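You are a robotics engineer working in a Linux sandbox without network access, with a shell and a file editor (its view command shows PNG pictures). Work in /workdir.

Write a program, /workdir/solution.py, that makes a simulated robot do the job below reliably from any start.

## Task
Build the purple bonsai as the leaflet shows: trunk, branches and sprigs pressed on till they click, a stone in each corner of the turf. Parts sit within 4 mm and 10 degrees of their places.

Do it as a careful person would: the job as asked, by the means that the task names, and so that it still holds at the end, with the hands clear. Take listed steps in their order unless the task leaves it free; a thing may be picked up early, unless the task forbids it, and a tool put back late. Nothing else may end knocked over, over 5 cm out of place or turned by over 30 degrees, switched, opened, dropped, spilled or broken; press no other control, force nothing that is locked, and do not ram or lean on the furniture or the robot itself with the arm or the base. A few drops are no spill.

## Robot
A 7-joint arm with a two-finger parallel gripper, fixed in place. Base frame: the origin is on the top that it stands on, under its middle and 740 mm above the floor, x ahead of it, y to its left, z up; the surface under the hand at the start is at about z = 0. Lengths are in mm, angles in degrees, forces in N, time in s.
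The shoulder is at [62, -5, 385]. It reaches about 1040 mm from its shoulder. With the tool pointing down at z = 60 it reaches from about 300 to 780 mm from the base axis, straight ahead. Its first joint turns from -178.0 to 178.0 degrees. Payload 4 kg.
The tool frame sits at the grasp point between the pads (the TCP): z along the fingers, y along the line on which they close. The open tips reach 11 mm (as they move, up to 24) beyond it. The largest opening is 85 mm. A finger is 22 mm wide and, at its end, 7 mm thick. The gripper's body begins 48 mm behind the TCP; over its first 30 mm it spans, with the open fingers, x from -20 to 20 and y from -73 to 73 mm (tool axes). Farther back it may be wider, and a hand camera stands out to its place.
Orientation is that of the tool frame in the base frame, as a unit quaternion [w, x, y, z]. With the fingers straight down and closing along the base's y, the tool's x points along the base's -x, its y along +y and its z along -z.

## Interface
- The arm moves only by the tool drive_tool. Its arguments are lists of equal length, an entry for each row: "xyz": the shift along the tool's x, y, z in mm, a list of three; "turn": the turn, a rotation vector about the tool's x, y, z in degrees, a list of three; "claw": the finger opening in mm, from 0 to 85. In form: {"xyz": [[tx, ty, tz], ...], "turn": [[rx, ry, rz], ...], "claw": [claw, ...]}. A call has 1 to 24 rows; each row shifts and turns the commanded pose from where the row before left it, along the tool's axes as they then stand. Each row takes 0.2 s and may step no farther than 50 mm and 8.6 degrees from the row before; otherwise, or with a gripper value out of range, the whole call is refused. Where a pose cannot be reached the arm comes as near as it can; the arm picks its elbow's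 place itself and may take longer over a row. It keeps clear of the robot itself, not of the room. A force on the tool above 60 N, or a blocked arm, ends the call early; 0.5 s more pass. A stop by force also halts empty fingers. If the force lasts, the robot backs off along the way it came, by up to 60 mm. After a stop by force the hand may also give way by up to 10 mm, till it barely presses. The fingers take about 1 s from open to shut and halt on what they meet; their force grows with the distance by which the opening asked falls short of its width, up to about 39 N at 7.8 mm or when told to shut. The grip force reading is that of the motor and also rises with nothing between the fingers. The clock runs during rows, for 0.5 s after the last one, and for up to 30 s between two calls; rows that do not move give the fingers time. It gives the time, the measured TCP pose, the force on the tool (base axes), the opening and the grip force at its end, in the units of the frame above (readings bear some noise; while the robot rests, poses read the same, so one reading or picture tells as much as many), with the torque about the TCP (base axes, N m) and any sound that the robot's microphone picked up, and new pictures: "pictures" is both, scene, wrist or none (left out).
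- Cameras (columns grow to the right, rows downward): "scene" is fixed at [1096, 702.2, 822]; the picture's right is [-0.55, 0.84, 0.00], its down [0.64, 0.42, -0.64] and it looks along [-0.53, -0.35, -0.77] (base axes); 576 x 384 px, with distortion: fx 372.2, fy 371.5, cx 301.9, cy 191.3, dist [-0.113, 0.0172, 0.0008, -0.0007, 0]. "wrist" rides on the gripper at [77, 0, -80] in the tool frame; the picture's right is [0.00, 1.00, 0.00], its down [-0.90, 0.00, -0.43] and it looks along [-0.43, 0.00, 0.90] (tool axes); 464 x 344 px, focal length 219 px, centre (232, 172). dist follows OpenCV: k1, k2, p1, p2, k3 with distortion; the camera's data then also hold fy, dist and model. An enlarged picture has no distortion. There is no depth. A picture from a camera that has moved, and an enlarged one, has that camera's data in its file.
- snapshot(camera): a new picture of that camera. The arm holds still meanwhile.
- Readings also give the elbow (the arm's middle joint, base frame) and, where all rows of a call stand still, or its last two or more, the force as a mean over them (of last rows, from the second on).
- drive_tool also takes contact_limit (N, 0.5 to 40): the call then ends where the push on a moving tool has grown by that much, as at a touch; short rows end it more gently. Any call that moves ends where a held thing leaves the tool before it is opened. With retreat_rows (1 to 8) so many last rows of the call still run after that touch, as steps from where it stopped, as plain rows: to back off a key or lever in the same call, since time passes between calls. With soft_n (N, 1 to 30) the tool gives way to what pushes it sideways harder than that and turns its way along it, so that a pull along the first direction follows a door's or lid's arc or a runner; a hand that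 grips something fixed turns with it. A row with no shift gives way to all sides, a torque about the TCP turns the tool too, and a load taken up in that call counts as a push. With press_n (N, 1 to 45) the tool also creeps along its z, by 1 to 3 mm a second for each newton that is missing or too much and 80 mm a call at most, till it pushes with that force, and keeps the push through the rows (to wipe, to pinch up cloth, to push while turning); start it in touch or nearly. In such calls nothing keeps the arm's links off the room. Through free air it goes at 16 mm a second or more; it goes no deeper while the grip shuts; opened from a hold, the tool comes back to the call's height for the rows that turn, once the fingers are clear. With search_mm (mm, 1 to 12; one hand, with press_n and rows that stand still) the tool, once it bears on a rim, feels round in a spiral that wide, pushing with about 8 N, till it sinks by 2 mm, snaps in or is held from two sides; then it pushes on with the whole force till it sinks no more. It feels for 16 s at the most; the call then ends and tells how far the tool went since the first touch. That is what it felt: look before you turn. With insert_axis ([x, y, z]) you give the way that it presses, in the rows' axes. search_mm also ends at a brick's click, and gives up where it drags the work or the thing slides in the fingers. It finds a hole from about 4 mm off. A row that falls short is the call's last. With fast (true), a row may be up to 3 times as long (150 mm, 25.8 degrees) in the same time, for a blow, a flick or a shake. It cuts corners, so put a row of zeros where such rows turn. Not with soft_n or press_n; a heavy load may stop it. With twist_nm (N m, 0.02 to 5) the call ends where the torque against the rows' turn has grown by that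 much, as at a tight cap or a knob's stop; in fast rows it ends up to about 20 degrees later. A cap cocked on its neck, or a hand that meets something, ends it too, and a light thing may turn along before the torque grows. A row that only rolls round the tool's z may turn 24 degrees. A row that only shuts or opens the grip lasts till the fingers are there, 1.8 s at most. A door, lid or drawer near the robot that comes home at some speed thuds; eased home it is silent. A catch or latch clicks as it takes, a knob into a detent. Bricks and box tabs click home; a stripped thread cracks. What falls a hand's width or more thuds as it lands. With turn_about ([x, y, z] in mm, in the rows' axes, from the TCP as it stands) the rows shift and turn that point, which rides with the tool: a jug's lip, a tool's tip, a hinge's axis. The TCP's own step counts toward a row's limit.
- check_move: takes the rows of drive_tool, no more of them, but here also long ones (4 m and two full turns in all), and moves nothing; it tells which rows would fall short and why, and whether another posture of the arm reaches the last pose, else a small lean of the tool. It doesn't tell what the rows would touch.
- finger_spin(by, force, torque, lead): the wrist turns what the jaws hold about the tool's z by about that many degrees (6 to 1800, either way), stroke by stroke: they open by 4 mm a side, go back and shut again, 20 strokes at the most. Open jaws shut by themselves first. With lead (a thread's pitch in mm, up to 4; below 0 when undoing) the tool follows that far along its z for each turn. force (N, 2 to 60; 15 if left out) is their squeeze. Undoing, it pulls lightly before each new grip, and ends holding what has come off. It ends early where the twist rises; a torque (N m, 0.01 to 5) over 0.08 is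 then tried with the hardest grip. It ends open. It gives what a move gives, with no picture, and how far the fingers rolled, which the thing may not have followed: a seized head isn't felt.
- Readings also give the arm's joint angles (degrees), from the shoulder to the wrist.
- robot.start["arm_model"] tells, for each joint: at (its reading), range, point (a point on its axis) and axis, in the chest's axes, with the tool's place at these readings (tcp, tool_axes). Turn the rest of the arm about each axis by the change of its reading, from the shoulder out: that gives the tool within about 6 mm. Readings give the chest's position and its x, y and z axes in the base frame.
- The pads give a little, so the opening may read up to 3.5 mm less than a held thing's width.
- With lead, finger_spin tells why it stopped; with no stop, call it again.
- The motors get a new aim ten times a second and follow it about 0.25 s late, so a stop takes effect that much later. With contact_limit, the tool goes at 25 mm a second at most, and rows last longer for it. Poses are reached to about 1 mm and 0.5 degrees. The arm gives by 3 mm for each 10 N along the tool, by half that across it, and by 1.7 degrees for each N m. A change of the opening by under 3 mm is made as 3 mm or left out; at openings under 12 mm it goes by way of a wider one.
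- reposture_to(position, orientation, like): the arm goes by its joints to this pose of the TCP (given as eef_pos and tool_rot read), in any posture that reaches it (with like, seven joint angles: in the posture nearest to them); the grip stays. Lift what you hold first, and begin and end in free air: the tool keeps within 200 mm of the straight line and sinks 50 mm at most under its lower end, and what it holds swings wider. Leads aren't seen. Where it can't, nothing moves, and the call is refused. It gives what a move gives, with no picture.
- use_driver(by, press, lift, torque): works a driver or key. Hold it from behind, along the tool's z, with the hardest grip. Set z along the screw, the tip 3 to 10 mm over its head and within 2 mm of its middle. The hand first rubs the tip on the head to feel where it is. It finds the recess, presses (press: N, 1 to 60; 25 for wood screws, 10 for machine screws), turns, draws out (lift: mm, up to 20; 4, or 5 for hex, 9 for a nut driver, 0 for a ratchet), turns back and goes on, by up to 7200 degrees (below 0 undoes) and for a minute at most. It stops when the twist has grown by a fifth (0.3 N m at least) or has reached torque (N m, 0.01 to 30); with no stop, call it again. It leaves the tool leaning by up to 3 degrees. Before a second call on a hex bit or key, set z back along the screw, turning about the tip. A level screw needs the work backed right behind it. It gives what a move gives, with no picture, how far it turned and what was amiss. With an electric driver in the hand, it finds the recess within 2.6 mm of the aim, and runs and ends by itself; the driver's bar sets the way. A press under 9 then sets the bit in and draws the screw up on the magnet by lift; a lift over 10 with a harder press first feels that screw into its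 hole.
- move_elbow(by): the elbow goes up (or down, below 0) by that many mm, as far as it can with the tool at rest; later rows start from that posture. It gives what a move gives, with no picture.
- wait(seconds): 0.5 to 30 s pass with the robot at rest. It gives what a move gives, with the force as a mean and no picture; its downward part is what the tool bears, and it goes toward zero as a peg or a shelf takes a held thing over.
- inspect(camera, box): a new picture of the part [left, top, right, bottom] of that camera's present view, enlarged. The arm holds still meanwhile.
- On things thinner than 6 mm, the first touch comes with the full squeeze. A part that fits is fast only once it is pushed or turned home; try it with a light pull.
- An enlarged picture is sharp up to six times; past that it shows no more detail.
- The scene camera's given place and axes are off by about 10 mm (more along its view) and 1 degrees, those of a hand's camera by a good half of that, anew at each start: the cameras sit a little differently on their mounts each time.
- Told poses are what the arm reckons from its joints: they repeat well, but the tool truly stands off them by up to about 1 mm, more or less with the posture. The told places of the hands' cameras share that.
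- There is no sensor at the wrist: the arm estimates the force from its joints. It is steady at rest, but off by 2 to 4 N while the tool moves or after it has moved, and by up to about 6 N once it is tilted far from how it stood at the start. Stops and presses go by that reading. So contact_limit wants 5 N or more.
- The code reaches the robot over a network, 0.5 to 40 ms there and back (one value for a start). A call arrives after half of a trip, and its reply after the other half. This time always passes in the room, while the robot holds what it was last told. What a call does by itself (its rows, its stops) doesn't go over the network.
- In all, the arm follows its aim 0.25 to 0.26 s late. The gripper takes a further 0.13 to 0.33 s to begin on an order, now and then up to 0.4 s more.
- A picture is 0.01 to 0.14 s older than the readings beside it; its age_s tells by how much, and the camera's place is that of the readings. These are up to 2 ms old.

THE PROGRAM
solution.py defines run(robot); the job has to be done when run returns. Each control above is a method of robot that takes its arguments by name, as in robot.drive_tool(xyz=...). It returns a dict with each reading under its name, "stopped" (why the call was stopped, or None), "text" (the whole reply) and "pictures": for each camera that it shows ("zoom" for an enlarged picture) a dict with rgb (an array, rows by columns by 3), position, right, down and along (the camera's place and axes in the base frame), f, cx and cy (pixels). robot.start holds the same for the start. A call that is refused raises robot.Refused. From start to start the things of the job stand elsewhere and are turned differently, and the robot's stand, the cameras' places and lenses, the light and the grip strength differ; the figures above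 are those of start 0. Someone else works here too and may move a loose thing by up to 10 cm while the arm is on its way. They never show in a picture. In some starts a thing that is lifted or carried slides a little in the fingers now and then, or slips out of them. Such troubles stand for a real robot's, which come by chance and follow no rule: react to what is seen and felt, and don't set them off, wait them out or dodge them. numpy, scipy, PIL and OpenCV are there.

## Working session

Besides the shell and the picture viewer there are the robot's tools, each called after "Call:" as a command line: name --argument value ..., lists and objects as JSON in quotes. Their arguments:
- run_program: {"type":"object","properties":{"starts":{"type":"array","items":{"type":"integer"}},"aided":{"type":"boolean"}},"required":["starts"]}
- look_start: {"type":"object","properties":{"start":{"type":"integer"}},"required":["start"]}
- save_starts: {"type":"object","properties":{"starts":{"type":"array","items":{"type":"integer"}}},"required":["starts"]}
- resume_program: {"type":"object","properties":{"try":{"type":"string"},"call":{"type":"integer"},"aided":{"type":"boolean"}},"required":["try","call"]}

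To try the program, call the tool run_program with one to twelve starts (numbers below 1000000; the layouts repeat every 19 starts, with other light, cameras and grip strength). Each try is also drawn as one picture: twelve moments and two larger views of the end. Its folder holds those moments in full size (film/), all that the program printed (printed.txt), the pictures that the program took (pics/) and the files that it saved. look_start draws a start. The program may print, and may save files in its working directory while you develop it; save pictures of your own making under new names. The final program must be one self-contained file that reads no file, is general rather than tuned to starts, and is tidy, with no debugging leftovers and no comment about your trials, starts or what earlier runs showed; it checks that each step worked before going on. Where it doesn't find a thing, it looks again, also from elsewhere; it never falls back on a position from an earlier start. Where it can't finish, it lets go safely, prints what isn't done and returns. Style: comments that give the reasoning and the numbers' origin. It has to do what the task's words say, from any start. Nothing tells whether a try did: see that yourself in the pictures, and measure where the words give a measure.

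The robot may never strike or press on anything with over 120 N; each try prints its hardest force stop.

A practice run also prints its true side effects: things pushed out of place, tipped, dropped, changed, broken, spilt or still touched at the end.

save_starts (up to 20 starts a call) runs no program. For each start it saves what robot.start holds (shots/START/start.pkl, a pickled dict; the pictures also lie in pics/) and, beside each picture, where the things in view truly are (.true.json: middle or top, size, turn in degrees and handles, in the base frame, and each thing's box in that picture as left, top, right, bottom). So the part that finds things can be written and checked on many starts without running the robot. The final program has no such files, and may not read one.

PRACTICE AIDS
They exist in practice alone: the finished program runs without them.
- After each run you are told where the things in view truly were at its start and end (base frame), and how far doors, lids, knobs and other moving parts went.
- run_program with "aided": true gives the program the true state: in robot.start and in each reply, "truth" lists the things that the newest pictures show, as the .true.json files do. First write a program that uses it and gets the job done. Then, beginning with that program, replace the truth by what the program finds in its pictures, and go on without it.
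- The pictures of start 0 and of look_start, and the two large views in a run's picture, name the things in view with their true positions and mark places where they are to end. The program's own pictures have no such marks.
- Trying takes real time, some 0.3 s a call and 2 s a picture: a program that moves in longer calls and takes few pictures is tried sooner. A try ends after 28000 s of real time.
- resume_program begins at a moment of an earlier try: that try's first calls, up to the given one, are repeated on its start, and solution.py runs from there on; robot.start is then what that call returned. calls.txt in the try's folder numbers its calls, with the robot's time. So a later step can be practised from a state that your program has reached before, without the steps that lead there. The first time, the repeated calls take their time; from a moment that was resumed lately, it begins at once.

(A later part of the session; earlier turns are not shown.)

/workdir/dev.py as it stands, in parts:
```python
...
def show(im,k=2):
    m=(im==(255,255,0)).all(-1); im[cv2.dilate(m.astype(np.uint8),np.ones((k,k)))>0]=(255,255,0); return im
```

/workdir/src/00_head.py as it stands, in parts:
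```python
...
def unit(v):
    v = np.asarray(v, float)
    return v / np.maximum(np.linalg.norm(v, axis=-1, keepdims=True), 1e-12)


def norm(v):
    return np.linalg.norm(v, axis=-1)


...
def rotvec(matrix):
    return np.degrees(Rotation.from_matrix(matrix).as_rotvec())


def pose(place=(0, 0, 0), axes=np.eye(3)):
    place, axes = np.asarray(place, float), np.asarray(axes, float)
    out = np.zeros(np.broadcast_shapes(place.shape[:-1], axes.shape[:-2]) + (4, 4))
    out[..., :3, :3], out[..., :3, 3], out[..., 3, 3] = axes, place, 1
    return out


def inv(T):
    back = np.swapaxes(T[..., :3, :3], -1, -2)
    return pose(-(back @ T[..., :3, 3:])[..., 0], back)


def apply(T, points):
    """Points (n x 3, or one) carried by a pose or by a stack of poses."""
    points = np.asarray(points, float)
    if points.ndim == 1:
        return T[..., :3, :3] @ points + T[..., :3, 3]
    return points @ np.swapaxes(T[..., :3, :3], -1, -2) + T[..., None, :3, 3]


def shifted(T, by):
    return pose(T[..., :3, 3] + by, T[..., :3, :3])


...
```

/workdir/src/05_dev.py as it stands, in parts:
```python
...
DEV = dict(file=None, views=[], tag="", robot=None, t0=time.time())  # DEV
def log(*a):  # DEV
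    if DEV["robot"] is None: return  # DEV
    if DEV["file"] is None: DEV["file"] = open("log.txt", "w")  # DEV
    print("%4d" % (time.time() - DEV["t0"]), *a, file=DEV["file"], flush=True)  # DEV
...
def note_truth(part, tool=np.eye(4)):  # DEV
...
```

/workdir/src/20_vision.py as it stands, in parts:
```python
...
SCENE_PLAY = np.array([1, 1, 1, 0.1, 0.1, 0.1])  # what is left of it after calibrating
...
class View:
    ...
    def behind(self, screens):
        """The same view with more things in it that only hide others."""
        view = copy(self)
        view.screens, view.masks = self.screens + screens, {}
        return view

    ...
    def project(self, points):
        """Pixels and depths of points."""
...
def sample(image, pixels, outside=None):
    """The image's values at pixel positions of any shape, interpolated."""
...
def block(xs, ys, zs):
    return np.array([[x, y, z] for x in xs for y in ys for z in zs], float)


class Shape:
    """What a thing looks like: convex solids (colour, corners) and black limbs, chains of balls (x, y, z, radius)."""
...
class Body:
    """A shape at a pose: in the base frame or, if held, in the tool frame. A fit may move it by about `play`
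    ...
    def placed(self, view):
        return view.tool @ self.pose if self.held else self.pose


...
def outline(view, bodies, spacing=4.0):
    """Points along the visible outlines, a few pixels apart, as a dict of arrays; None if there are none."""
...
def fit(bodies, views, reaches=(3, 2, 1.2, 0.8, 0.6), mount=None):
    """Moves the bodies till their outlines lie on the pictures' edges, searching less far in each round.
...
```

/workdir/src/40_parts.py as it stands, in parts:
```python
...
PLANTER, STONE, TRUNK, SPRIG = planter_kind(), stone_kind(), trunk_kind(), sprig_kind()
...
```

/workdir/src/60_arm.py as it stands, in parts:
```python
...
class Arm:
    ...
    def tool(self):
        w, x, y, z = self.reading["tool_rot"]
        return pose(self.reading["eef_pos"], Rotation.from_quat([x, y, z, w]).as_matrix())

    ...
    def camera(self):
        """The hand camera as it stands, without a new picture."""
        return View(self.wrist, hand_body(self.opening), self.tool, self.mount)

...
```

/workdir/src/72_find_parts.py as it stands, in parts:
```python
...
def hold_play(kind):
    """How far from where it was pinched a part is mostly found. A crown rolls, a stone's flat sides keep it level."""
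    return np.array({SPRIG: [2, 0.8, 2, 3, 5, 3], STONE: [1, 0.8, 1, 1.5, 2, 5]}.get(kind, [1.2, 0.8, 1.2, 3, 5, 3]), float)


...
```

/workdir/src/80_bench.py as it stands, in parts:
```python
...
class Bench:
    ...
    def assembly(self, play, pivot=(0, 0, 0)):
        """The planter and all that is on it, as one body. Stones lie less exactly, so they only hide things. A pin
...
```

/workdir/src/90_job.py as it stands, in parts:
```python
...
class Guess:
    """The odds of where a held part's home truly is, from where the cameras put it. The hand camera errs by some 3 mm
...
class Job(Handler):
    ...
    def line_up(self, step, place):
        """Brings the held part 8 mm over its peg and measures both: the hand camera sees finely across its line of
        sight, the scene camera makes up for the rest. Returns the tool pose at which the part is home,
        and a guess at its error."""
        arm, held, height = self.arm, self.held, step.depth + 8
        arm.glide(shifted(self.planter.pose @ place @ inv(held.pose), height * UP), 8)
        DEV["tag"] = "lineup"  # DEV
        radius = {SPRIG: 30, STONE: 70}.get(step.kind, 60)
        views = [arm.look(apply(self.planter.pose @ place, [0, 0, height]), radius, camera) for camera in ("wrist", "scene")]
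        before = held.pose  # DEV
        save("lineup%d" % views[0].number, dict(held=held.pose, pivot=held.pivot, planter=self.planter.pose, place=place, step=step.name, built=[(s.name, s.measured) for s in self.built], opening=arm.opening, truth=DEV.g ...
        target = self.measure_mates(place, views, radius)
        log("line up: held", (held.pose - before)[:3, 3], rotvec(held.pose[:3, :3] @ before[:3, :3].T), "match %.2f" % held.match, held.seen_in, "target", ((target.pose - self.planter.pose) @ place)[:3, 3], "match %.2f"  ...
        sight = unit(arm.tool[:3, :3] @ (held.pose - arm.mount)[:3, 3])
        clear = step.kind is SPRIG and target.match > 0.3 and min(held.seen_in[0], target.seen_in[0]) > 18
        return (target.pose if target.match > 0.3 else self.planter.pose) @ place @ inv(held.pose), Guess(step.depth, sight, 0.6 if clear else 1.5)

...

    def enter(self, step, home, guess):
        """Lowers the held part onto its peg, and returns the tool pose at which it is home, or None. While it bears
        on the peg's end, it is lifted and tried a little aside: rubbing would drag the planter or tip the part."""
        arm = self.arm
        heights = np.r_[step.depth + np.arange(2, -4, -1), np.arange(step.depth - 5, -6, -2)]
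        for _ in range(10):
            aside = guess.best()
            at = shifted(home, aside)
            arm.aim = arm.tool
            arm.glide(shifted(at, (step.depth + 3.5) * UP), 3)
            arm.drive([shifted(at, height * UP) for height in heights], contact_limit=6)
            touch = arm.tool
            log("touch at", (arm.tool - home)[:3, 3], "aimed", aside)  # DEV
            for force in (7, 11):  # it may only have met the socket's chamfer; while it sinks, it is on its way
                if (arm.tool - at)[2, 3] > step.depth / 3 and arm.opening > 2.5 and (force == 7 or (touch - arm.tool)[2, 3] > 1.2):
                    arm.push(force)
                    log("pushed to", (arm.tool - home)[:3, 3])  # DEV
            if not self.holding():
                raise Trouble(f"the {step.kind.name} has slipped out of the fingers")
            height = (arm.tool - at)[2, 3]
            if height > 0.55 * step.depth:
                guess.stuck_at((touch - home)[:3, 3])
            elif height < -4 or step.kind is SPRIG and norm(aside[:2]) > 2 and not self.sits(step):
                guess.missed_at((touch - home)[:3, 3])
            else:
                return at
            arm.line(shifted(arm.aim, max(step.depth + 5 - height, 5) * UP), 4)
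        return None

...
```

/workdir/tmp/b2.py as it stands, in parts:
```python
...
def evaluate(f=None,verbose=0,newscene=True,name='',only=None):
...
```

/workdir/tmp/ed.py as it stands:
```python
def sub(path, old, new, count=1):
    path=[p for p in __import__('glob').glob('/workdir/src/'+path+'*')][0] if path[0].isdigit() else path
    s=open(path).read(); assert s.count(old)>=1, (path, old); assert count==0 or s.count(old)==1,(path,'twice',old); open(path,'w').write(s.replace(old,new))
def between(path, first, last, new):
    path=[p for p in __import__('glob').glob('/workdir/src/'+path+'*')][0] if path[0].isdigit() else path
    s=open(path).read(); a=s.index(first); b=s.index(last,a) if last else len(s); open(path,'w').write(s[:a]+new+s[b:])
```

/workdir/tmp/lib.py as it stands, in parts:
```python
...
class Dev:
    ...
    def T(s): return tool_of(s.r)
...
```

```bash
cd /workdir && cat tmp/b7.py; cat tmp/b2.py; cat tmp/ed.py
```

```text
import sys; sys.path.insert(0,'tmp')
from b2 import *
LOG=[]
def stem_shift(view,held,tool,sight,top=9,slack=(0,-1.2,1.2)):
    bare=copy(view); bare.screens,bare.masks=[],{}
    at=tool@held.pose
    o=outline(bare,[Body(Shape([("lilac",held.shape.solids[0][1])]),at)],2)
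    low=apply(inv(at),o['point'])[:,2]<top
    P,N=o['point'][low],o['normal'][low]
    across=unit(np.cross(sight,at[:3,3]-view.pose[:3,3]))
    S=np.arange(-12,12.1,0.4); sh=(S[:,None,None]*sight+np.array(slack)[:,None]*across).reshape(-1,3)
    px,depth=view.project(P+sh[:,None]); k=view.focal[0]/depth[...,None]*N; m=bare.mask('stem')
    sc=np.mean([sample(m,px-d*k,0)-sample(m,px+d*k,0) for d in (0.5,1.2,2.5)],(0,2)).reshape(len(S),-1)/2
    sc=(sc-0.03*np.abs(slack)).max(1)
    i=np.argmax(sc-0.01*np.abs(S)); return S[i],sc[i]
def mk(thr=0.4,joint=False,und=1,focus2=40,top=9):
  def mates(self,place,views,radius):
    held,(wrist,scene)=self.held,views
    target=self.assembly((2,2,0.7,0.2,0.2,0.7),place[:3,3])
    sight=unit(apply(target.pose,target.pivot)-wrist.pose[:3,3]); st=sight@wrist.tool[:3,:3]
    t0=apply(target.pose,target.pivot); h0=held.pose[:3,3]
    def undrift():
        target.pose=shifted(target.pose,und*((t0-apply(target.pose,target.pivot))@sight)*sight)
        held.pose=shifted(held.pose,und*((h0-held.pose[:3,3])@st)*st)
    fit([target],[wrist.behind([held])],(5,3,2,1.2)); undrift()
    registered=scene.behind([held]); registered.play=2*SCENE_PLAY
    b=Body(target.shape,target.pose,pivot=target.pivot)
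    fit([b],[registered],(6,4,2.5,1.5,1))
    scene.pose,scene.play=registered.fitted,SCENE_PLAY/2
    held.play=hold_play(held.kind); target.play,target.focus=0.6*target.play,radius
    s,sc=stem_shift(scene,held,wrist.tool,sight,top)
    if joint:
        if sc>thr: target.pose=shifted(target.pose,-s*sight); scene.pose=shifted(scene.pose,-s*sight)
        fit([held,target],views,(6,5,4,3,2,1.2,.8,.6) if joint==1 else (4,3,2,1.2,.8,.6))
        scene.pose=scene.fitted
    else:
        fit([held,target],[wrist],(6,5,4,3,2,1.2,.8,.6)); undrift()
        held.seen_in=np.r_[held.seen_in,0];  target.seen_in=np.r_[target.seen_in,0]
    if focus2:
        registered=scene.behind([held]); registered.play=SCENE_PLAY
        b=Body(target.shape,target.pose,pivot=target.pivot); b.focus=focus2; fit([b],[registered],(3,2,1.2,.8,.6)); scene.pose=registered.fitted; target.seen_in[1]=b.seen_in[0]
        s,sc=stem_shift(scene,held,wrist.tool,sight,top)
        if sc>thr: target.pose=shifted(target.pose,-s*sight); scene.pose=scene.fitted=shifted(scene.pose,-s*sight)
    held.seen_in[1]=int(20*sc); LOG.append((s,sc))
    return target
  return mates
if __name__=='__main__':
    evaluate(mk(),name='template',verbose=2)
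    evaluate(mk(joint=1,focus2=0),name='template then joint')
    evaluate(mk(joint=1),name='template, joint, template',verbose=2)
import sys; sys.path.insert(0,'tmp')
from lu import *
import lu,dev
def build():
    C=pickle.load(open('tmp/cases.pkl','rb'))
    for c in C:
        job,step,L,views=lineup(c['run'],c['k'])
        c['L']=L; c['meta']=[dict(v.meta,rgb=v.rgb.astype(np.uint8)) for v in views]; lu._V[c['run']].clear()
    pickle.dump(C,open('tmp/cases2.pkl','wb'))
if not os.path.exists('tmp/cases2.pkl') or os.path.getmtime('tmp/cases2.pkl')<os.path.getmtime('tmp/cases.pkl'): build()
CASES=pickle.load(open('tmp/cases2.pkl','rb')); JOBS={}
def setup(c,newscene=True):
    if c['run'] not in JOBS: JOBS[c['run']]=loadjob(c['run'],'bench')
    job,steps=JOBS[c['run']]; L=c['L']; job.planter.pose=c['planter'].copy(); job.built=[]
    for s in steps: s.measured=None
    for name,seat in L['built']:
        s=[s for s in steps if s.name==name][0]; s.measured=seat; job.built.append(s)
    step=[s for s in steps if s.name==L['step']][0]
    h=Part(step.kind,L['held'].copy(),hold_play(step.kind)); h.held=True; h.pivot=L['pivot']; h.shape=sprig_shape(min(L['opening']/40,1)); job.held=h
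    m,n=c['meta']; w=View(m,hand_body(m['opening']),m['tool'],inv(m['tool'])@m['pose']); s=View(n,robot_body(KIN,n['q'],n['opening']),n['arm_tool']); s.pose=c['scene'] if newscene else n['pose']
    job.arm.mount=inv(w.tool)@w.pose; w.number=c['k']
    return job,step,L,[w,s]
def evaluate(f=None,verbose=0,newscene=True,name='',only=None):
    E=[];S=[]; t0=time.time()
    for c in CASES:
        if only and (c['run'][-2:],c['k']) not in only: continue
        job,step,L,views=setup(c,newscene)
        t=(f or Job.measure_mates)(job,L['place'],views,30); h=job.held
        H=(t.pose if t.match>0.3 else job.planter.pose)@L['place']@inv(h.pose)
        # position of the stem's end when the tool is where it clicked
        e=apply(c['click'],h.pose[:3,3])-((t.pose if t.match>0.3 else job.planter.pose)@L['place'])[:3,3]
        los=unit(apply(views[0].tool,h.pose[:3,3])-views[0].pose[:3,3]); a=unit(los*[1,1,0]); sl=unit(apply(views[0].tool,h.pose[:3,3])-views[1].pose[:3,3])
        E.append([e@a,e@np.cross(UP,a),e[2]]); S.append([h.seen_in[1],t.seen_in[1],h.seen_in[0],t.seen_in[0],angle_between(los,sl)])
        if verbose and norm(e[:2])>=verbose: print('  ',c['run'][1:3]+'/'+c['run'][9:],c['k'],'' if c['sure'] else '?',np.array(E[-1]).round(1),h.seen_in,t.seen_in,'losz %.2f'%los[2],'ang %.0f'%angle_between(los,sl),'w%.0f'%L['opening'],'dh %.1f'%((apply(views[0].tool,h.pose[:3,3])-apply(views[0].tool,L['held'][:3,3]))@los),((t.pose-job.planter.pose)@L['place'])[:3,3].round(1))
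    E=np.array(E); r=norm(E[:,:2]); print(name,'rms',np.sqrt((E**2).mean(0)),'med %.2f'%np.median(r),'>1.5/3/6:',(r>1.5).sum(),(r>3).sum(),(r>6).sum(),'of',len(E),'scene ok',(np.array(S)[:,0]>=7).sum(),'%.0fs'%(time.time()-t0))
    return E,np.array(S)
if __name__=='__main__':
    evaluate(newscene=False,name='old'); evaluate(verbose=3,name='new scene')
def sub(path, old, new, count=1):
    path=[p for p in __import__('glob').glob('/workdir/src/'+path+'*')][0] if path[0].isdigit() else path
    s=open(path).read(); assert s.count(old)>=1, (path, old); assert count==0 or s.count(old)==1,(path,'twice',old); open(path,'w').write(s.replace(old,new))
def between(path, first, last, new):
    path=[p for p in __import__('glob').glob('/workdir/src/'+path+'*')][0] if path[0].isdigit() else path
    s=open(path).read(); a=s.index(first); b=s.index(last,a) if last else len(s); open(path,'w').write(s[:a]+new+s[b:])
```

```bash
cd /workdir && cat src/72_find_parts.py
```

```text
def pallor_step(view, inner, outer, full):
    """How much paler the outer points look than the inner ones, from -1 to 1."""
    seen = (view.probe("open", inner) > 0.99) & (view.probe("open", outer) > 0.99)
    return np.clip((view.probe("pallor", outer) - view.probe("pallor", inner)) / full, -1, 1) * seen


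def find_board(kind, views, places):
    """A board is told from the table by its slightly warmer colour. Its stripes mimic edges, so the steel pegs decide."""
    a, b = kind.core[-1, :2]
    ticks = np.linspace(-0.9, 0.9, 10)
    edge = np.vstack([block((-a, a), b * ticks, [BOARD_TOP]), block(a * ticks, (-b, b), [BOARD_TOP])])
    outward = np.where(np.abs(edge) >= [a, b, 99], np.sign(edge), 0)
    pegs = np.array(kind.pins)

    def steps(T, inner, outer, full):
        inner, outer = apply(T, inner), apply(T, outer)
        return np.array([pallor_step(view, inner, outer, full) * (np.abs(view.probe("pallor", outer) - 0.62) < 0.3)
                         * (view.probe("pallor", inner) > 0.3) * (view.probe("lilac", inner) < 0) for view in views])

    def rate(T, widths, peg_weight):
        score = np.mean([steps(T, edge - w * outward, edge + w * outward, 0.06).mean((0, 2)) for w in widths], 0)
        if peg_weight:
            spots = np.minimum(*(np.abs(steps(T, pegs, pegs + side * EY, 0.12)) for side in (-14, 14)))
            score += peg_weight * spots.mean((0, 2))
        return score

    poses = level_poses(places, 10)
    poses = climb(poses[poses[:, 1, 0] >= 0], lambda T: rate(T, (8, 18, 35), 0), np.array([10, 10, 0, 0, 0, 4]), seeds=40, rounds=4, tries=30)[0]
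    turns = axis_turns(UP, np.add.outer((0, 180), np.arange(-6, 7, 2)).ravel())
    near = pose(block(np.arange(-40, 41, 4), np.arange(-8, 9, 4), [0])[:, None], turns).reshape(-1, 4, 4)
    poses = np.vstack([T @ near for T in distinct(poses, 3, 25, 7)])
    poses, scores = climb(poses, lambda T: rate(T, (3, 8), 1), np.array([3, 3, 0, 0, 0, 1]), seeds=20, rounds=5, tries=30)
    log(kind.name, poses[0, :2, 3], "score %.2f" % scores[0])  # DEV
    return Part(kind, poses[0]) if scores[0] > 0.2 else None


def pick_peaks(points, votes, views, radius, need):
    """The points that most views vote for (views x points). Each one that is taken explains the votes along its rays."""
    peaks = []
    while True:
        total = np.where((votes > 0.4).sum(0) >= need, votes.sum(0), -np.inf)
        if not len(total) or total.max() < 0.6 * need:
            return peaks
        peak = points[total.argmax()]
        peaks.append(peak)
        for row, view in zip(votes, views):
            behind = norm(np.cross(points - peak, unit(peak - view.pose[:3, 3]))) < radius
            row[behind] = np.minimum(row[behind], 0)
        votes[:, norm(points - peak) < 1.2 * radius] = -1


def facing(view, points, radius, count):
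    """Round each point, a ring that faces the camera."""
    axes = frame_zy(points - view.pose[:3, 3], view.pose[:3, 1])
    return points[:, None] + ring([0, 0, 0], radius, count) @ np.swapaxes(axes, 1, 2)


def open_mean(view, values, points):
    """The mean over those points that are not hidden; it fades if most of them are."""
    return values.sum(-1) / np.maximum(view.probe("open", points).sum(-1), 0.55 * points.shape[-2])


def crown_votes(view, points):
    inner, outer = np.concatenate([facing(view, points, 8, 4), facing(view, points, 18, 12)], 1), facing(view, points, 29, 12)
    return open_mean(view, view.probe("lilac", inner), inner) - 0.5 * np.maximum(view.probe("purple", outer), 0).mean(-1)


STEM_PROBES = np.vstack([ring([0, 0, z], 3, 4) for z in (3, 8, 13)])


def find_sprigs(views, places):
    """Crowns first (lying, propped up or standing), then the way each stem points."""
    points = (places[:, None] + np.outer((21, 32, 43), UP)).reshape(-1, 3)
    points = points[sum(view.probe("lilac", points) > 0 for view in views) >= min(2, len(views))]
    votes = np.array([crown_votes(view, points) for view in views]).reshape(len(views), -1)
    return [pose_sprig(views, crown, np.unique(places[norm((places - crown)[:, :2]) < 25, 2]))
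            for crown in pick_peaks(points, votes, views, 27, min(2, len(views)))]


def pose_sprig(views, crown, levels):
    """Its crown is a drum, so it nearly always lies flat on one of these levels, or stands on either end."""

    def rate(T):
        stem = apply(T, STEM_PROBES)
        score = -0.3 * np.maximum(2 + levels[0] - stem[..., 2].min(-1), 0) - 0.3 * np.maximum(16 + levels[0] - apply(T, CROWN)[:, 2], 0)
        for view in views:
            beyond = view.probe("stem", apply(T, ring([0, 0, -7], 3, 4))).mean(-1)
            in_sight = norm(np.cross(T[:, :3, 2], unit(crown - view.pose[:3, 3]))) > 0.7
            in_sight |= T[:, :3, 2] @ (crown - view.pose[:3, 3]) > 0
            shown = (view.probe("lilac", stem) + view.probe("stem", stem)).mean(-1) - 0.3 * beyond
            score += 2 * crown_votes(view, apply(T, CROWN)) + np.where(in_sight, shown, np.minimum(shown + 1, 1))
        return score / len(views)

    def best(stems, heights, play, handicap=0.0):
        """The probes only come near: a clear outline of the stem counts as well."""
        axes = frame_zy(stems, unit([0.31, 0.83, 0.47]))
        poses = np.vstack([pose(np.r_[crown[:2], z] - axes @ CROWN, axes) for z in heights])
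        poses, scores = climb(poses, rate, np.array(play), CROWN, seeds=6, tries=40)
        sprig = Part(SPRIG, poses[0], np.maximum(0.6 * np.array(play), 0.3))
        fit([sprig], nearest, (4, 3, 2, 1.2, 0.8))
        return scores[0] + sprig.match * min(sprig.seen / 20, 1) - handicap, sprig

    nearest = sorted((view for view in views if view.probe("open", crown[None])[0] > 0.5),
                     key=lambda view: norm(view.pose[:3, 3] - crown) / view.focal[0])[:4]
    azimuths = np.arange(0, 360, 10)
    ways = [best(heading(azimuths), levels + 21, [3, 3, 0, 0, 0, 10]), best([UP], levels + 43, [3, 3, 0, 0, 0, 0]),
            best([-UP], levels + 17, [3, 3, 0, 0, 0, 0]),
            best(np.vstack([heading(azimuths, e) for e in (-35, 0, 35)]), [crown[2]], [3, 3, 4, 10, 10, 10], 0.45)]
    DEV["sprig"] = [w[0] for w in ways]  # DEV
    return max(ways, key=lambda way: way[0])[1]


def stone_votes(view, points):
    inner, outer = facing(view, points, 6.5, 10), facing(view, points, 23, 10)
    return np.minimum(-open_mean(view, pallor_step(view, inner, outer, 0.1), outer), open_mean(view, view.probe("white", inner), inner))


def find_stones(views, places):
    points = places + 10 * UP
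    points = points[sum(view.probe("white", points) > 0 for view in views) >= min(2, len(views))]
    votes = np.array([stone_votes(view, points) for view in views]).reshape(len(views), -1)
    return [pose_stone(views, middle - 10 * UP) for middle in pick_peaks(points, votes, views, 20, min(2, len(views)))]


def pose_stone(views, foot):
    """The votes follow the lit side and may be 8 mm off. The steepest views show the cleanest outline."""
    views = [view for view in views if view.probe("open", foot[None] + 10 * UP)[0] > 0.5]
    views = sorted(views, key=lambda view: -unit(view.pose[:3, 3] - foot)[2])[:3]
    rough = Part(STONE, pose(foot), (8, 8, 0.1, 0.1, 0.1, 40))
    fit([rough], views, (12, 10, 8, 6, 5))
    stones = [Part(STONE, rough.pose @ T, (3, 3, 0.1, 0.3, 0.3, 25)) for T in level_poses([0, 0, 0], 45)]
    for stone in stones:
        fit([stone], views, (5, 4, 3, 2, 1.2, 0.8))
    return max(stones, key=lambda stone: stone.match)


@lru_cache(None)
def probes_of(kind):
    """Rows of colour, points, weight, and the leeway in mm that a collar's far side calls for."""
    black = np.vstack([limb[::2, :3] for limb in kind.shape.limbs] + [[0, 0, 16], [0, 0, 22]])
    return [("black", black, 2.0, 0), ("green", np.array(kind.pins) + 6 * UP, 0.35 * len(kind.pins), 2),
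            *((colour, np.array([middle], float), 0.5, 12) for colour, middle in kind.collars.items())]


def black_score(kind, poses, views, leeway):
    """A collar that is not seen may just be hidden by the part itself, so that counts little against a pose."""
    score = 0
    for colour, points, weight, more in probes_of(kind):
        points = apply(poses, points)
        for view in views:
            score += weight * np.maximum(view.probe(colour, points, leeway + more), -0.3 if colour in kind.collars else -1).mean(-1)
    return score / len(views)


def find_spots(views, colour, level, allowed):
    """Places where the views agree on a small patch of this colour; collars may show in one view only."""
    spots = [(view, view.blobs(colour)[0][:40]) for view in views]
    points = np.vstack([view.on_level(pixels, level + z) for view, pixels in spots for z in range(4, 110, 5)])
    points = points[allowed(points)]
    points = points[np.all([view.probe("black", points, 40) + view.probe("open", points) > -0.2 for view in views], 0)]
    votes = np.array([np.maximum(view.probe(colour, points, 8), -0.1) for view in views]).reshape(len(views), -1)
    return pick_peaks(points, votes, views, 12, min(2 if colour == "green" else 1, len(views)))[:14 if colour == "green" else 3]


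ANY_TURN = Rotation.random(2000, random_state=0).as_matrix()


def black_candidates(kind, views, spots, level, allowed):
    """Hangs the part by its pins and collars on the spots of their colours, turned every way, and fits the best poses."""

    def rate(T, leeway):
        lowest = (apply(T, kind.balls[::5, :3])[..., 2] - kind.balls[::5, 3]).min(-1) - level  # it lies there or on a board
        return black_score(kind, T, views, leeway) - 0.04 * np.maximum(np.abs(lowest - 7) - 7 - leeway / 2, 0)

    hooks = [("green", pin + 6 * UP) for pin in kind.pins] + list(kind.collars.items())
    poses = [pose(place - ANY_TURN @ hook, ANY_TURN) for colour, hook in hooks for place in spots[colour]]
    if not poses:
        return []
    poses = np.vstack(poses)
    lowest = apply(poses, np.array([[0, 0, 10], *kind.pins]))[..., 2].min(-1) - level
    poses = poses[(lowest > -8) & (lowest < 50) & allowed(apply(poses, kind.middle))]
    parts = []
    while len(poses) and len(parts) < 12 and not any(part.match > 0.5 for part in parts):
        best = climb(poses, lambda T: rate(T, 20), np.array([4, 4, 4, 8, 8, 8]), kind.middle, seeds=100, rounds=4, tries=25)[0]
        best = climb(best, lambda T: rate(T, 5), np.array([3, 3, 3, 4, 4, 4]), kind.middle, seeds=40, rounds=6, tries=30)[0]
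        for T in distinct(best, 4, 15, 15):
            parts.append(part := Part(kind, T))
            fit([part], views, (5, 4, 3, 2, 1.2, 0.8))
            if 0.2 < part.match < 0.45:  # it may not have got all the way
                fit([part], views, (5, 4, 3, 2, 1.2, 0.8))
            part.rank = part.match + 0.3 * rate(part.pose[None], 5)[0]
            poses = poses[norm(apply(poses, kind.middle) - part.middle) > 80]  # a like part or a dark corner may have drawn the search
    log(kind.name, [(round(p.rank, 2), round(p.match, 2), p.middle.round()) for p in parts])  # DEV
    return [part for part in parts if part.match > 0.33]


def find_black_parts(kinds, views, level, allowed):
    """The branches are much alike, so each place goes to the kind that fits it best."""
    spots = {colour: find_spots(views, colour, level, allowed) for colour in {"green"}.union(*(kind.collars for kind in kinds))}
    found = []
    for part in sorted((part for kind in kinds for part in black_candidates(kind, views, spots, level, allowed)), key=lambda p: -p.rank):
        if all(other.kind is not part.kind and not overlap(part, other) for other in found):
            found.append(part)
    return found


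def overlap(a, b):
    return (cKDTree(a.balls[:, :3]).query(b.balls[:, :3])[0] < 7).mean() > 0.15


def hold_play(kind):
    """How far from where it was pinched a part is mostly found. A crown rolls, a stone's flat sides keep it level."""
    return np.array({SPRIG: [2, 0.8, 2, 3, 5, 3], STONE: [1, 0.8, 1, 1.5, 2, 5]}.get(kind, [1.2, 0.8, 1.2, 3, 5, 3]), float)


def presence(part, views):
    """From -1 to 1, how well the views show a part where it is thought to be."""
    if part.kind is STONE:
        twin = Part(STONE, part.pose, (1, 1, 0.5, 1, 1, 3))
        fit([twin], views)
        return 2 * twin.match - 0.6
    if part.kind is SPRIG:
        return np.mean([crown_votes(view, apply(part.pose, CROWN)[None])[0] for view in views])
    points = apply(part.pose, probes_of(part.kind)[0][1])
    return np.mean([open_mean(view, view.probe("black", points, 6), points) for view in views])


def swung_poses(held, view, pinch):
    """Pinched by a twig or a collar, a black part may swing round by 40 degrees. These poses suit its colours best."""
    six = np.random.default_rng(0).normal(size=(3000, 6)) * [2, 1, 2, 15, 25, 15]
    pivot, turns = apply(inv(held.pose), pinch), rot(six[:, 3:]) @ held.pose[:3, :3]

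    def rate(T):
        return black_score(held.kind, view.tool @ T, [view], 4) - 0.03 * norm((apply(T, pivot) - pinch) * [1, 3, 1])

    poses = climb(pose(pinch + six[:, :3] - turns @ pivot, turns), rate, np.array([2, 1, 2, 4, 4, 4]), pivot, seeds=60, rounds=5, tries=30)[0]
    return distinct(poses, 8, 6, 10)


def find_in_hand(held, view, opening):
    """The pads centre a part, but it may roll between them, turn or slide. If it is not found near where it is
    thought to be, fits start from farther and farther off."""
    kind, play, pinch = held.kind, hold_play(held.kind), np.array([0, 0, tip_depth(opening) - 9])
    if kind is SPRIG:
        held.shape = sprig_shape(min(opening / 40, 1))
        held.pose = pose(held.pose[:3, 3], frame_zy(held.pose[:3, 2], EY))
        pinch = apply(held.pose, CROWN)
    if kind is STONE and opening < 29:  # it has turned its narrow side to the pads
        across = held.pose[:3, 1] * np.sign(held.pose[1, 1])
        held.pose = nudged(held.pose, np.r_[0, -held.middle[1], 0, np.degrees(np.cross(across, EY))], held.middle)
    random, trials = np.random.default_rng(0), []
    for count, scatter in ((1, 0), (8, 1), (20, 2)):
        starts = [nudged(held.pose, six, pinch) for six in scatter * random.normal(size=(count, 6)) * play * [1.5, 0.4, 1.5, 1.7, 1.7, 1.7]]
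        if scatter == 1 and kind in BLACK_KINDS:
            starts += swung_poses(held, view, pinch)
        for start in starts:
            trial = Body(held.shape, start, max(1, scatter) * play, True, apply(inv(start), pinch))
            fit([trial], [view], (6, 5, 4, 3, 2, 1.2, 0.8, 0.6))
            moved = np.r_[apply(trial.pose @ inv(held.pose), pinch) - pinch, rotvec(trial.pose[:3, :3] @ held.pose[:3, :3].T)] / play
            trials.append((trial.match * min(trial.seen / 14, 1) - 0.015 * norm(moved), trial))
        score, best = max(trials, key=lambda trial: trial[0])
        if score > (0.7 if kind is SPRIG else 0.5):
            break
    log("   in hand tries", len(trials), "score %.2f" % score)  # DEV
    if score > 0.25:
        held.pose, held.pivot = best.pose, best.pivot
    held.match, held.seen = best.match, best.seen
    return score > 0.25
```

```bash
cd /workdir && cat src/60_arm.py; grep -n "def calibrate_scene" -A28 src/70_find.py; grep -n "def sprig_shape" -A22 src/40_parts.py; grep -n "^class Part" -A30 src/40_parts.py
```

```text
# ---------------------------------------------------------------- driving the arm

class Arm:
    """The robot's controls, with what has to be remembered between calls."""

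    def __init__(self, robot):
        self.robot, self.reading = robot, robot.start
        self.kin = Kinematics(robot.start)
        self.aim = self.tool  # rows count from the commanded pose, not from the measured one
        self.claw = 85.0
        self.mount = NOMINAL_MOUNT
        self.scene = View(robot.start["pictures"]["scene"], robot_body(self.kin, self.joints, self.opening), self.tool)
        self.wrist = robot.start["pictures"]["wrist"]
        self.settled, self.scene_is_calibrated = True, False
        self.clicks = 0  # how many snaps the microphone has heard

    @property
    def tool(self):
        w, x, y, z = self.reading["tool_rot"]
        return pose(self.reading["eef_pos"], Rotation.from_quat([x, y, z, w]).as_matrix())

    @property
    def joints(self):
        return np.array(self.reading["joint angles"], float)

    @property
    def opening(self):
        return float(self.reading["grip_width"])

    @property
    def force(self):
        return np.array(self.reading["ft_force"], float)

    def call(self, control, **arguments):
        try:
            self.reading = getattr(self.robot, control)(**arguments)
        except self.robot.Refused as refusal:
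            raise Trouble(f"{control} was refused: {refusal}") from None
        self.settled = False
        DEV["cpu"] = time.process_time()  # DEV
        self.listen(self.reading)
        log(control, {k: v for k, v in arguments.items() if k not in ("xyz", "turn", "claw", "like", "orientation", "position")}, "->", brief(self.reading))  # DEV
        return self.reading["stopped"]

    def listen(self, reply):
        heard = [line for line in reply["text"].splitlines() if line.startswith("heard")]
        self.clicks += sum(line.count("snap") + line.count("click") for line in heard)

    def drive(self, poses, **options):
        """Rows through these poses. Returns why the call was stopped, or None."""
        steps = inv(np.array([self.aim, *poses[:-1]])) @ np.array(poses)
        stopped = self.call("drive_tool", xyz=steps[:, :3, 3].tolist(), turn=rotvec(steps[:, :3, :3]).tolist(),
                            claw=[self.claw] * len(poses), **options)
        self.aim = self.tool if stopped or "press_n" in options or gap(self.tool, poses[-1])[0] > 6 else poses[-1]
        return stopped

    def line(self, target, step=25.0, **options):
        """Straight to a pose, ending with a still row in which the arm catches up."""
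        distance, angle = gap(self.aim, target)
        count = int(np.clip(np.ceil(max(distance / step, angle / 6)), 1, 23))
        return self.drive([between(self.aim, target, k / count) for k in range(1, count + 1)] + [target], **options)

    def glide(self, target, step=25.0):
        """A straight move that should meet nothing."""
        stopped = self.line(target, step)
        if stopped or gap(self.tool, target)[0] > 6:
            raise Trouble(f"a straight move fell short ({stopped})")
        self.settled = True

    def push(self, force, aside=0.0):
        """Pushes straight down."""
        self.drive([shifted(self.aim, aside)] * 4, press_n=force, insert_axis=(-self.aim[2, :3]).tolist())

    def press(self, forces, clicks, floor):
        """Presses harder and harder till a new click is heard, or till the tool is so low that the fingers must be
        sliding, and takes the load off again. The arm gives 1.5 to 3 mm for each 10 N, and not straight: a third of
        a push goes sideways and would cock the part, so it makes way for that."""
        before, given = self.force, np.zeros(3)
        for force in forces:
            if self.clicks == clicks and self.tool[2, 3] > floor:
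                aside = 0.13 * (self.force - before) * [1, 1, 0]
                self.push(force, aside)
                given += aside
                log("pressed", force, "%.1f" % (self.tool[2, 3] - floor), given)  # DEV
        for share in (0.6, 0.4, 0, 0):
            if self.force[2] > 6:
                self.drive([shifted(self.aim, 0.17 * self.force[2] * UP - share * given)] * 2)

    def grip(self, opening):
        opening = float(np.clip(opening, 0, 85))
        if opening != self.claw:
            self.claw = opening
            self.drive([self.aim])

    def rest(self):
        if not self.settled:
            self.call("wait", seconds=0.5)
            self.settled = True

    def follow(self, route):
        """Goes through postures in short hops. On a long one the robot may choose a way of its own, which takes no
        account of the room."""
        for goal in route:
            start = self.joints
            hops = int(max(np.abs(goal - start) @ JOINT_WEIGHT / 70, np.abs(goal - start).max() / 45)) + 1
            for share in np.arange(1, hops + 1) / hops:
                self.hop(start + share * (goal - start))

    def hop(self, q, splits=2):
        target = self.kin.forward(q)
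        x, y, z, w = Rotation.from_matrix(target[:3, :3]).as_quat().tolist()
        t0, q0 = self.reading["t"] + time.process_time() - DEV.get("cpu", 0), self.joints  # DEV
        try:
            stopped = self.call("reposture_to", position=target[:3, 3].tolist(), orientation=[w, x, y, z], like=q.tolist())
        except Trouble:
            log("   REFUSED hop", q0, q)  # DEV
            if splits == 0:
                raise
            self.hop((self.joints + q) / 2, splits - 1)
            return self.hop(q, splits - 1)
        log("   dq", (self.joints - q).round(), "dt %.1f" % (self.reading["t"] - t0), q0.round(), q.round())  # DEV
        self.aim = target
        if stopped or gap(self.tool, target)[0] > 10:
            self.aim = self.tool
            raise Trouble(f"the arm was stopped on its way ({stopped or 'it met something'})")

    def camera(self):
        """The hand camera as it stands, without a new picture."""
        return View(self.wrist, hand_body(self.opening), self.tool, self.mount)

    def look(self, at=None, radius=None, camera="wrist"):
        """A new picture: the whole view, or enlarged to show a ball of this radius round a point."""
        self.rest()
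        whole = self.camera() if camera == "wrist" else self.scene
        if at is None or not whole.shows(at):
            reply = self.robot.snapshot(camera=camera)
        else:
            middle, depth = whole.project(at)
            share = np.clip(2 * radius * whole.focal[1] / depth / whole.size[1], 1 / 6, 1)
            corner = np.clip(middle - share * whole.size / 2, 0, (1 - share) * whole.size)
            reply = self.robot.inspect(camera=camera, box=[*corner.tolist(), *(corner + share * whole.size).tolist()])
        self.listen(reply)
        self.reading = dict(self.reading, t=reply.get("t", self.reading["t"])); DEV["cpu"] = time.process_time()  # DEV
        picture = reply["pictures"].get("zoom") or reply["pictures"][camera]
        DEV["truth"] = reply.get("truth")  # DEV
        if camera == "wrist":
            view = View(picture, hand_body(self.opening), self.tool, self.mount)
        else:
            view = View(picture, robot_body(self.kin, self.joints, self.opening), self.tool)
            view.pose = self.scene.pose
        keep(view, picture, self)  # DEV
        return view


94:def calibrate_scene(view, planter):
95-    """The scene camera's true pose: first by the planter's coarse place in its picture, then by its outline."""
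96-    seen = climb(planter @ pose(around(np.zeros(3), 60, 15)), lambda T: probe_score(T, PLANTER_PROBES, [view]),
97-                 np.array([10, 10, 0, 0, 0, 2]))[0][0]
98-    view.pose, view.play = shifted(view.pose, (planter - seen)[:3, 3]), SCENE_DOUBT
99-    body = Body(PLANTER.shape, planter)
100-    fit([body], [view], (12, 8, 5, 3, 2, 1.2, 0.8))
101-    log("scene match", body.match)  # DEV
102-    return view.fitted if body.match > 0.4 else None
103-
104-
184:def sprig_shape(squeeze=1.0, bush=1.0):
185-    """The smooth stem is what can be measured; the ragged crown only hides it. A grip flattens the stem too (along y)."""
186-    crown = [ring(CROWN + bush * z * UP, bush * radius, 16) for z, radius in ((-22, 12), (-15, 22), (0, 26), (15, 21), (22, 9))]
187-    return Shape([("lilac", drum(0, 0, 0, 24, 5.9) * [1, squeeze, 1]), ("hidden", np.vstack(crown))])
188-
189-
190-def sprig_kind():
191-    # Only a stem that leans toward the hand camera is seen past the crown.
192-    firm = [(tool, width, cost + 2.0 * np.clip(1 + tool[2, 0] / 0.4, 0, 1) + 1.0 * (tool[2, 2] > 0.1))
193-            for tool, width, cost in grips_on(CROWN, UP, 42, 0, depths=(8, 14))]
194-    return Kind("sprig", sprig_shape(), [drum_balls(0, 0, 24, 60, 21.5), drum_balls(0, 0, 0, 26, 6)], firm,
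195-                [(0, 0, 35, 21), (*CROWN, 21), (0, 0, 51, 21), (0, 0, 8, 6)], presses_on([0, 0, 60], 0, ALL_ROUND, (-40, -20, 0, 20, 40)), spare=14)
196-
197-
198-def stone_kind():
199-    balls = [[x, y, 10, 10] for x in (-7, 0, 7) for y in (-3.3, 3.3)]
200-    # From above, as tilted pads would roll it. Across, it is widest 14 mm up, so the fingertips may stay above its
201-    # middle and clear the rim in a corner of the turf. Along, it is widest in the middle and squirts out of such a grip.
202-    firm = [(pose([0, 0, 10], rot(turn * UP) @ rot(180 * EX) @ rot(lean * EY)) @ pose([0, 0, depth - abs(lean) / 15 - tip_depth(width)]),
203-             width, cost + abs(lean) / 30)
204-            for turns, width, depth, cost in (((0, 180), 27, 2, 0), ((0, 180), 27, -1, 4), ((90, 270), 35, 3.5, 1))
205-            for turn in turns for lean in (-30, -15, 0, 15, 30)]
206-    return Kind("stone", Shape([("stone", STONE_CORNERS)]), [balls], firm, [(0, 0, 10, 13.5)], spare=9)
250:class Part(Body):
251-    def __init__(self, kind, at, play=(4, 4, 4, 6, 6, 6)):
252-        super().__init__(kind.shape, at, play, pivot=kind.middle)
253-        self.kind, self.views = kind, []
254-        self.tried, self.failures = [], 0  # the grips that have failed on it, and how often it has as a whole
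255-
256-    @property
257-    def on_peg(self):
258-        """Whether it stands upright on a board."""
259-        return self.kind is not STONE and self.pose[2, 2] > 0.99 and abs(self.pose[2, 3] - BOARD_TOP) < 5
260-
261-    @property
262-    def middle(self):
263-        return apply(self.pose, self.kind.middle)
264-
265-    @property
266-    def balls(self):
267-        return placed_balls(self.pose, self.kind.balls)
268-
269-
```

```bash
cd /workdir && cat tmp/st.py; python tmp/st.py 032 | cut -c1-230 | head -70; grep -c "^presses\| presses " runs/03*/log.txt
```

```text
import re,glob,sys
for f in sorted(glob.glob('runs/03[0-9]_*/log.txt')):
    if len(sys.argv)>1 and not any(a in f for a in sys.argv[1:]): continue
    L=open(f).read().splitlines(); step=''; cur=None; out=[]
    for l in L:
        if '=====' in l: step=l.split('=====')[1].strip()
        if 'sprig' not in step: continue
        if 'line up:' in l:
            g=re.findall(r'\[([^\]]*)\]',l); cur=['p'+l.split()[-1]+' h'+','.join(g[2].split())+' t'+','.join(g[4].split())]; out.append(cur)
        if cur is None: continue
        if 'touch at' in l: cur.append('T%.0f'%float(re.findall(r'\[([^\]]*)\]',l)[0].split()[2]))
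        if 'pushed to' in l: cur.append('>%.0f'%float(re.findall(r'\[([^\]]*)\]',l)[0].split()[2]))
        if ' pressed ' in l:
            if cur[-1].startswith('F'): cur.pop()
            cur.append('F'+l.split()[2])
        if 'heard' in l and 'snap' in l or 'heard' in l and 'click' in l: cur.append('CLICK')
        if ' presses ' in l: cur.append('ABOVE')
        if 'TROUBLE' in l: cur.append('X')
    print(f.split('/')[1],' | '.join(' '.join(c) for c in out).replace(' | ','\n     '))
032_start22 
032_start28 p135 h75,19 t82,43 T9 >1 CLICK F9
     p146 h23,3 t88,22 T-6 T-7 T-2 T-6 T-3 T-8 T-6 T-7 T-4 T-5
     p149 h29,7 t85,24 T2 F28
     p154 h31,7 t76,23 T2 F22 X
     p166 h45,5 t80,23 T-5 T7 >6 T6 >6 T7 >6 T6 >6 T7 >6 T7 >6 T6 >6 T6 >6 T6 >6
     p169 h60,5 t62,23 T7 >-4 T-2 T-1 CLICK F9
     p179 h61,16 t81,8 T9 >0 CLICK F9
     p187 h28,0 t58,26 T11 >11 T9 >9 T11 >11 T-0 CLICK F9
     p197 h47,20 t74,37 T3 CLICK F9
     p205 h74,15 t61,10 T0 CLICK F9
     p217 h62,18 t74,22 T0 F9 CLICK F13
     p229 h73,3 t57,15 T11 >11 T11 >11 T9 >8 T10 >10 CLICK T-2
     p239 h43,0 t62,25 CLICK T1 X
     p258 h53,0 t66,5 T8 CLICK >-2
032_start29 p143 h75,9 t50,28 T9 >3 CLICK F9
     p151 h63,9 t36,23 T2 F9 CLICK F13
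     p160 h52,0 t68,44 T-2 F28 ABOVE F14 X X X X X X
032_start31 p132 h54,19 t38,44 T-1 F9 CLICK F13
     p140 h66,14 t69,30 T10 >4 >-0 F9 CLICK F13
     p148 h48,19 t68,51 T9 >8 T9 >2 F9 CLICK F13
     p156 h67,17 t68,49 T10 >5 >1 F9 CLICK F13
     p164 h64,15 t85,35 T0 F9 CLICK F13
     p172 h49,10 t48,38 T4 >4 F28 ABOVE F8 CLICK F14
     p182 h53,13 t10,15 T10 >-0 CLICK F9
     p190 h78,19 t70,50 T2 F9 CLICK F13
     p198 h76,17 t25,33 T2 F9 CLICK F13
     p210 h71,7 t64,6 T2 F13 CLICK F17
032_start35 p124 h64,1 t93,11 T8 >8 T8 >8 T8 >8 T9 >8 T6 >-3 CLICK F9
     p137 h65,7 t89,10 T11 >10 >3 CLICK F9
     p148 h61,2 t70,43 T10 >9 T10 >10 T10 >9 T-2 CLICK F9
     p161 h72,1 t62,35 T9 >9 F28 ABOVE F14 X X X X
     p193 h74,0 t63,33 T-2 F28 ABOVE F14 X ABOVE F14 X X
     p231 h74,1 t20,10 T10 >10 T10 >10 T10 >10 T10 >10 T10 >10 T10 >9 T10 >3 >-2 T7 >-1 CLICK F9
     p245 h17,4 t63,29 T10 >10 T10 >10 T10 >10 T11 >10 T10 >10 T9 >4 >-1 CLICK F9
     p259 h72,2 t92,23 T11 >10 T11 >10 CLICK T-1
     p269 h22,1 t41,52 T11 >11 T11 >10 T11 >11 T-1 F28
     p276 h13,1 t36,55 T-2 F28
     p281 h16,1 t45,55 T-2 F28 ABOVE F14 X
032_start36 p130 h67,9 t82,49 T10 >7 CLICK >-1
     p138 h64,16 t92,46 T10 >1 CLICK F9
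     p146 h62,8 t62,40 T10 >8 >-1 CLICK F9
     p154 h64,12 t81,46 T9 >-0 CLICK F9
     p162 h56,5 t115,51 T9 >0 F9 CLICK F13
     p170 h53,10 t13,46 T9 >-0 CLICK F9
     p182 h56,14 t50,48 T10 >-0 F9 CLICK F13
     p190 h41,10 t84,60 T3 F9 CLICK F13
     p198 h60,7 t53,41 CLICK T0
     p206 h67,12 t48,45 T2 CLICK F9
runs/030_start0/log.txt:5
runs/030_start1/log.txt:2
runs/030_start2/log.txt:7
runs/030_start5/log.txt:2
runs/031_start26/log.txt:2
runs/031_start27/log.txt:1
runs/031_start30/log.txt:0
runs/031_start32/log.txt:2
runs/031_start33/log.txt:1
runs/031_start34/log.txt:1
runs/032_start22/log.txt:0
runs/032_start28/log.txt:3
runs/032_start29/log.txt:3
runs/032_start31/log.txt:3
runs/032_start35/log.txt:6
runs/032_start36/log.txt:2
```

```bash
cd /workdir && cp -r src tmp/src032 && cat > tmp/e1.py <<'EOF'
from ed import *
# ---- line-up
between('90','        target = self.measure_mates(place, views, radius)','    def enter(self, step, home, guess):','''        target, doubt = self.measure_mates(place, views, radius)
        log("line up: held", (held.pose - before)[:3, 3], rotvec(held.pose[:3, :3] @ before[:3, :3].T), "match %.2f" % held.match, held.seen_in, "target", ((target.pose - self.planter.pose) @ place)[:3, 3], "match %.2f" % target.match, target.seen_in, "doubt", doubt, "pic", views[0].number); note_truth(held, arm.tool)  # DEV
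        sight = unit(arm.tool[:3, :3] @ (held.pose - arm.mount)[:3, 3])
        return (target.pose if target.match > 0.3 else self.planter.pose) @ place @ inv(held.pose), Guess(step.depth, sight, *doubt)

    def measure_mates(self, place, views, radius):
        """Fits the held part and the tree: first as a whole, then only round the place, as each joint has some play.
        Returns the tree, and how far the two may be off along and across the hand camera's line of sight."""
        held, (wrist, scene) = self.held, views
        target = self.assembly((2, 2, 0.7, 0.2, 0.2, 0.7), place[:3, 3])

        def register(play, focus, reaches):
            view, tree = scene.behind([held]), Body(target.shape, target.pose, pivot=target.pivot)
            view.play, tree.focus = play * SCENE_PLAY, focus
            fit([tree], [view], reaches)
            scene.pose, scene.play = view.fitted, SCENE_PLAY / 2

        fit_across([target], wrist.behind([held]), (5, 3, 2, 1.2))
        register(2, np.inf, (6, 4, 2.5, 1.5, 1))
        target.play, target.focus, held.play = 0.6 * target.play, radius, hold_play(held.kind)
        if held.kind is not SPRIG:
            fit([held, target], views, (6, 5, 4, 3, 2, 1.2, 0.8, 0.6))
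            return target, (3, 1.5)
        fit_across([held, target], wrist, (6, 5, 4, 3, 2, 1.2, 0.8, 0.6))
        register(1, 40, (3, 2, 1.2, 0.8, 0.6))
        shift = find_stem(scene, held, wrist.pose[:3, 3])
        if shift is not None:
            target.pose = shifted(target.pose, -shift)
        return target, (4 if shift is None else 1.8, 0.6 if target.match > 0.3 and min(*held.seen_in, *target.seen_in) > 18 else 1.5)

''')
open('/workdir/src/20_vision.py','a').write('''
def fit_across(bodies, view, reaches):
    """One view tells little about how far away things are, so they keep their distance from its camera."""

    def sights():
        return [apply(body.placed(view), body.pivot * (not body.held)) - view.pose[:3, 3] for body in bodies]

    before = sights()
    fit(bodies, [view], reaches)
    for body, old, new in zip(bodies, before, sights()):
        back = (norm(old) - norm(new)) * unit(new)
        body.pose = shifted(body.pose, back @ view.tool[:3, :3] if body.held else back)

''')
open('/workdir/src/72_find_parts.py','a').write('''
def find_stem(scene, held, eye):
    """Slides the end of a held sprig's stem along the line of sight from another eye, till its outline parts stem
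    colour from the rest in the scene camera's picture. Returns that shift, or None. Nothing counts as hidden here,
    as the rough shape of the hand would often cover a stem that does show."""
    view, at = copy(scene), held.placed(scene)
    view.screens, view.masks = [], {}
    o = outline(view, [Body(Shape([("lilac", held.shape.solids[0][1])]), at)], 2)
    if o is None:
        return None
    low, sight = apply(inv(at), o["point"])[:, 2] < 9, unit(at[:3, 3] - eye)
    along, aside = block(np.arange(-12, 12.1, 0.4), (-1.2, 0, 1.2), [0]).T[:2]
    shifts = np.outer(along, sight) + np.outer(aside, unit(np.cross(sight, at[:3, 3] - view.pose[:3, 3])))
    pixels, depth = view.project(o["point"][low] + shifts[:, None])
    mm, mask = view.focal[0] / depth[..., None] * o["normal"][low], view.mask("stem")
    score = np.mean([sample(mask, pixels - d * mm, 0) - sample(mask, pixels + d * mm, 0) for d in (0.5, 1.2, 2.5)], (0, 2)) / 2
    score -= 0.03 * np.abs(aside)
    k = np.argmax(score - 0.01 * np.abs(along))
    return along[k] * sight if score[k] > 0.4 else None

''')
sub('/workdir/tmp/b2.py',"t=(f or Job.measure_mates)(job,L['place'],views,30); h=job.held","t,doubt=(f or Job.measure_mates)(job,L['place'],views,30); h=job.held; h.seen_in=np.r_[h.seen_in[0],10*(doubt[0]<3)]; t.seen_in=np.r_[t.seen_in[0],0]")
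sub('/workdir/tmp/b2.py',"evaluate(newscene=False,name='old'); evaluate(verbose=3,name='new scene')","evaluate(verbose=float(sys.argv[1]) if sys.argv[1:] else 0,name='src')")
EOF
cd tmp && python e1.py && cd .. && tail -c 300 src/20_vision.py | cat -A | tail -5; python tmp/b2.py 2
```

```text
    fit(bodies, [view], reaches)$
    for body, old, new in zip(bodies, before, sights()):$
        back = (norm(old) - norm(new)) * unit(new)$
        body.pose = shifted(body.pose, back @ view.tool[:3, :3] if body.held else back)$
$
   30/0 134 ? [ 0.  -2.1  0.6] [65 10] [46  0] losz 0.04 ang 77 w31 dh 0.0 [-1.6  5.8  0.3]
   30/2 182  [-2.1 -3.1  4. ] [57 10] [7 0] losz -0.64 ang 39 w44 dh 0.0 [-1.8  0.2 -0.7]
   30/2 199  [-0.7 -2.9  3.1] [56 10] [5 0] losz -0.64 ang 39 w44 dh 0.0 [-1.3 -1.4 -1.4]
   30/5 128  [ 1.8  2.  -0.1] [ 1 10] [0 0] losz -0.24 ang 120 w42 dh 0.0 [ 1.2  0.8 -0.3]
   32/28 229  [ 4.3 -0.4 -1.3] [74  0] [57  0] losz -0.27 ang 97 w33 dh 0.0 [ 0.7  1.4 -0.6]
   32/28 258  [ 2.2  0.1 -2.3] [50  0] [62  0] losz -0.63 ang 99 w44 dh 0.0 [ 3.3 -0.3  0.1]
   32/35 231  [ 2.3 -6.7 -2.5] [74 10] [23  0] losz -0.22 ang 99 w33 dh 0.0 [ 3.4  6.1 -1.8]
   32/35 245  [ 8.1 -0.3 -1.9] [16 10] [63  0] losz -0.18 ang 98 w33 dh 0.0 [0.4 0.8 1. ]
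   32/35 259  [ 6.  -0.4 -1.4] [72 10] [94  0] losz -0.40 ang 68 w44 dh 0.0 [ 3.2  1.5 -0.1]
   32/35 269 ? [-4.3 -2.  -3.3] [21 10] [39  0] losz 0.37 ang 130 w33 dh 0.0 [ 5.3 -1.8  0.5]
src rms [1.57 1.06 1.56] med 0.72 >1.5/3/6: 17 7 3 of 81 scene ok 74 23s
```

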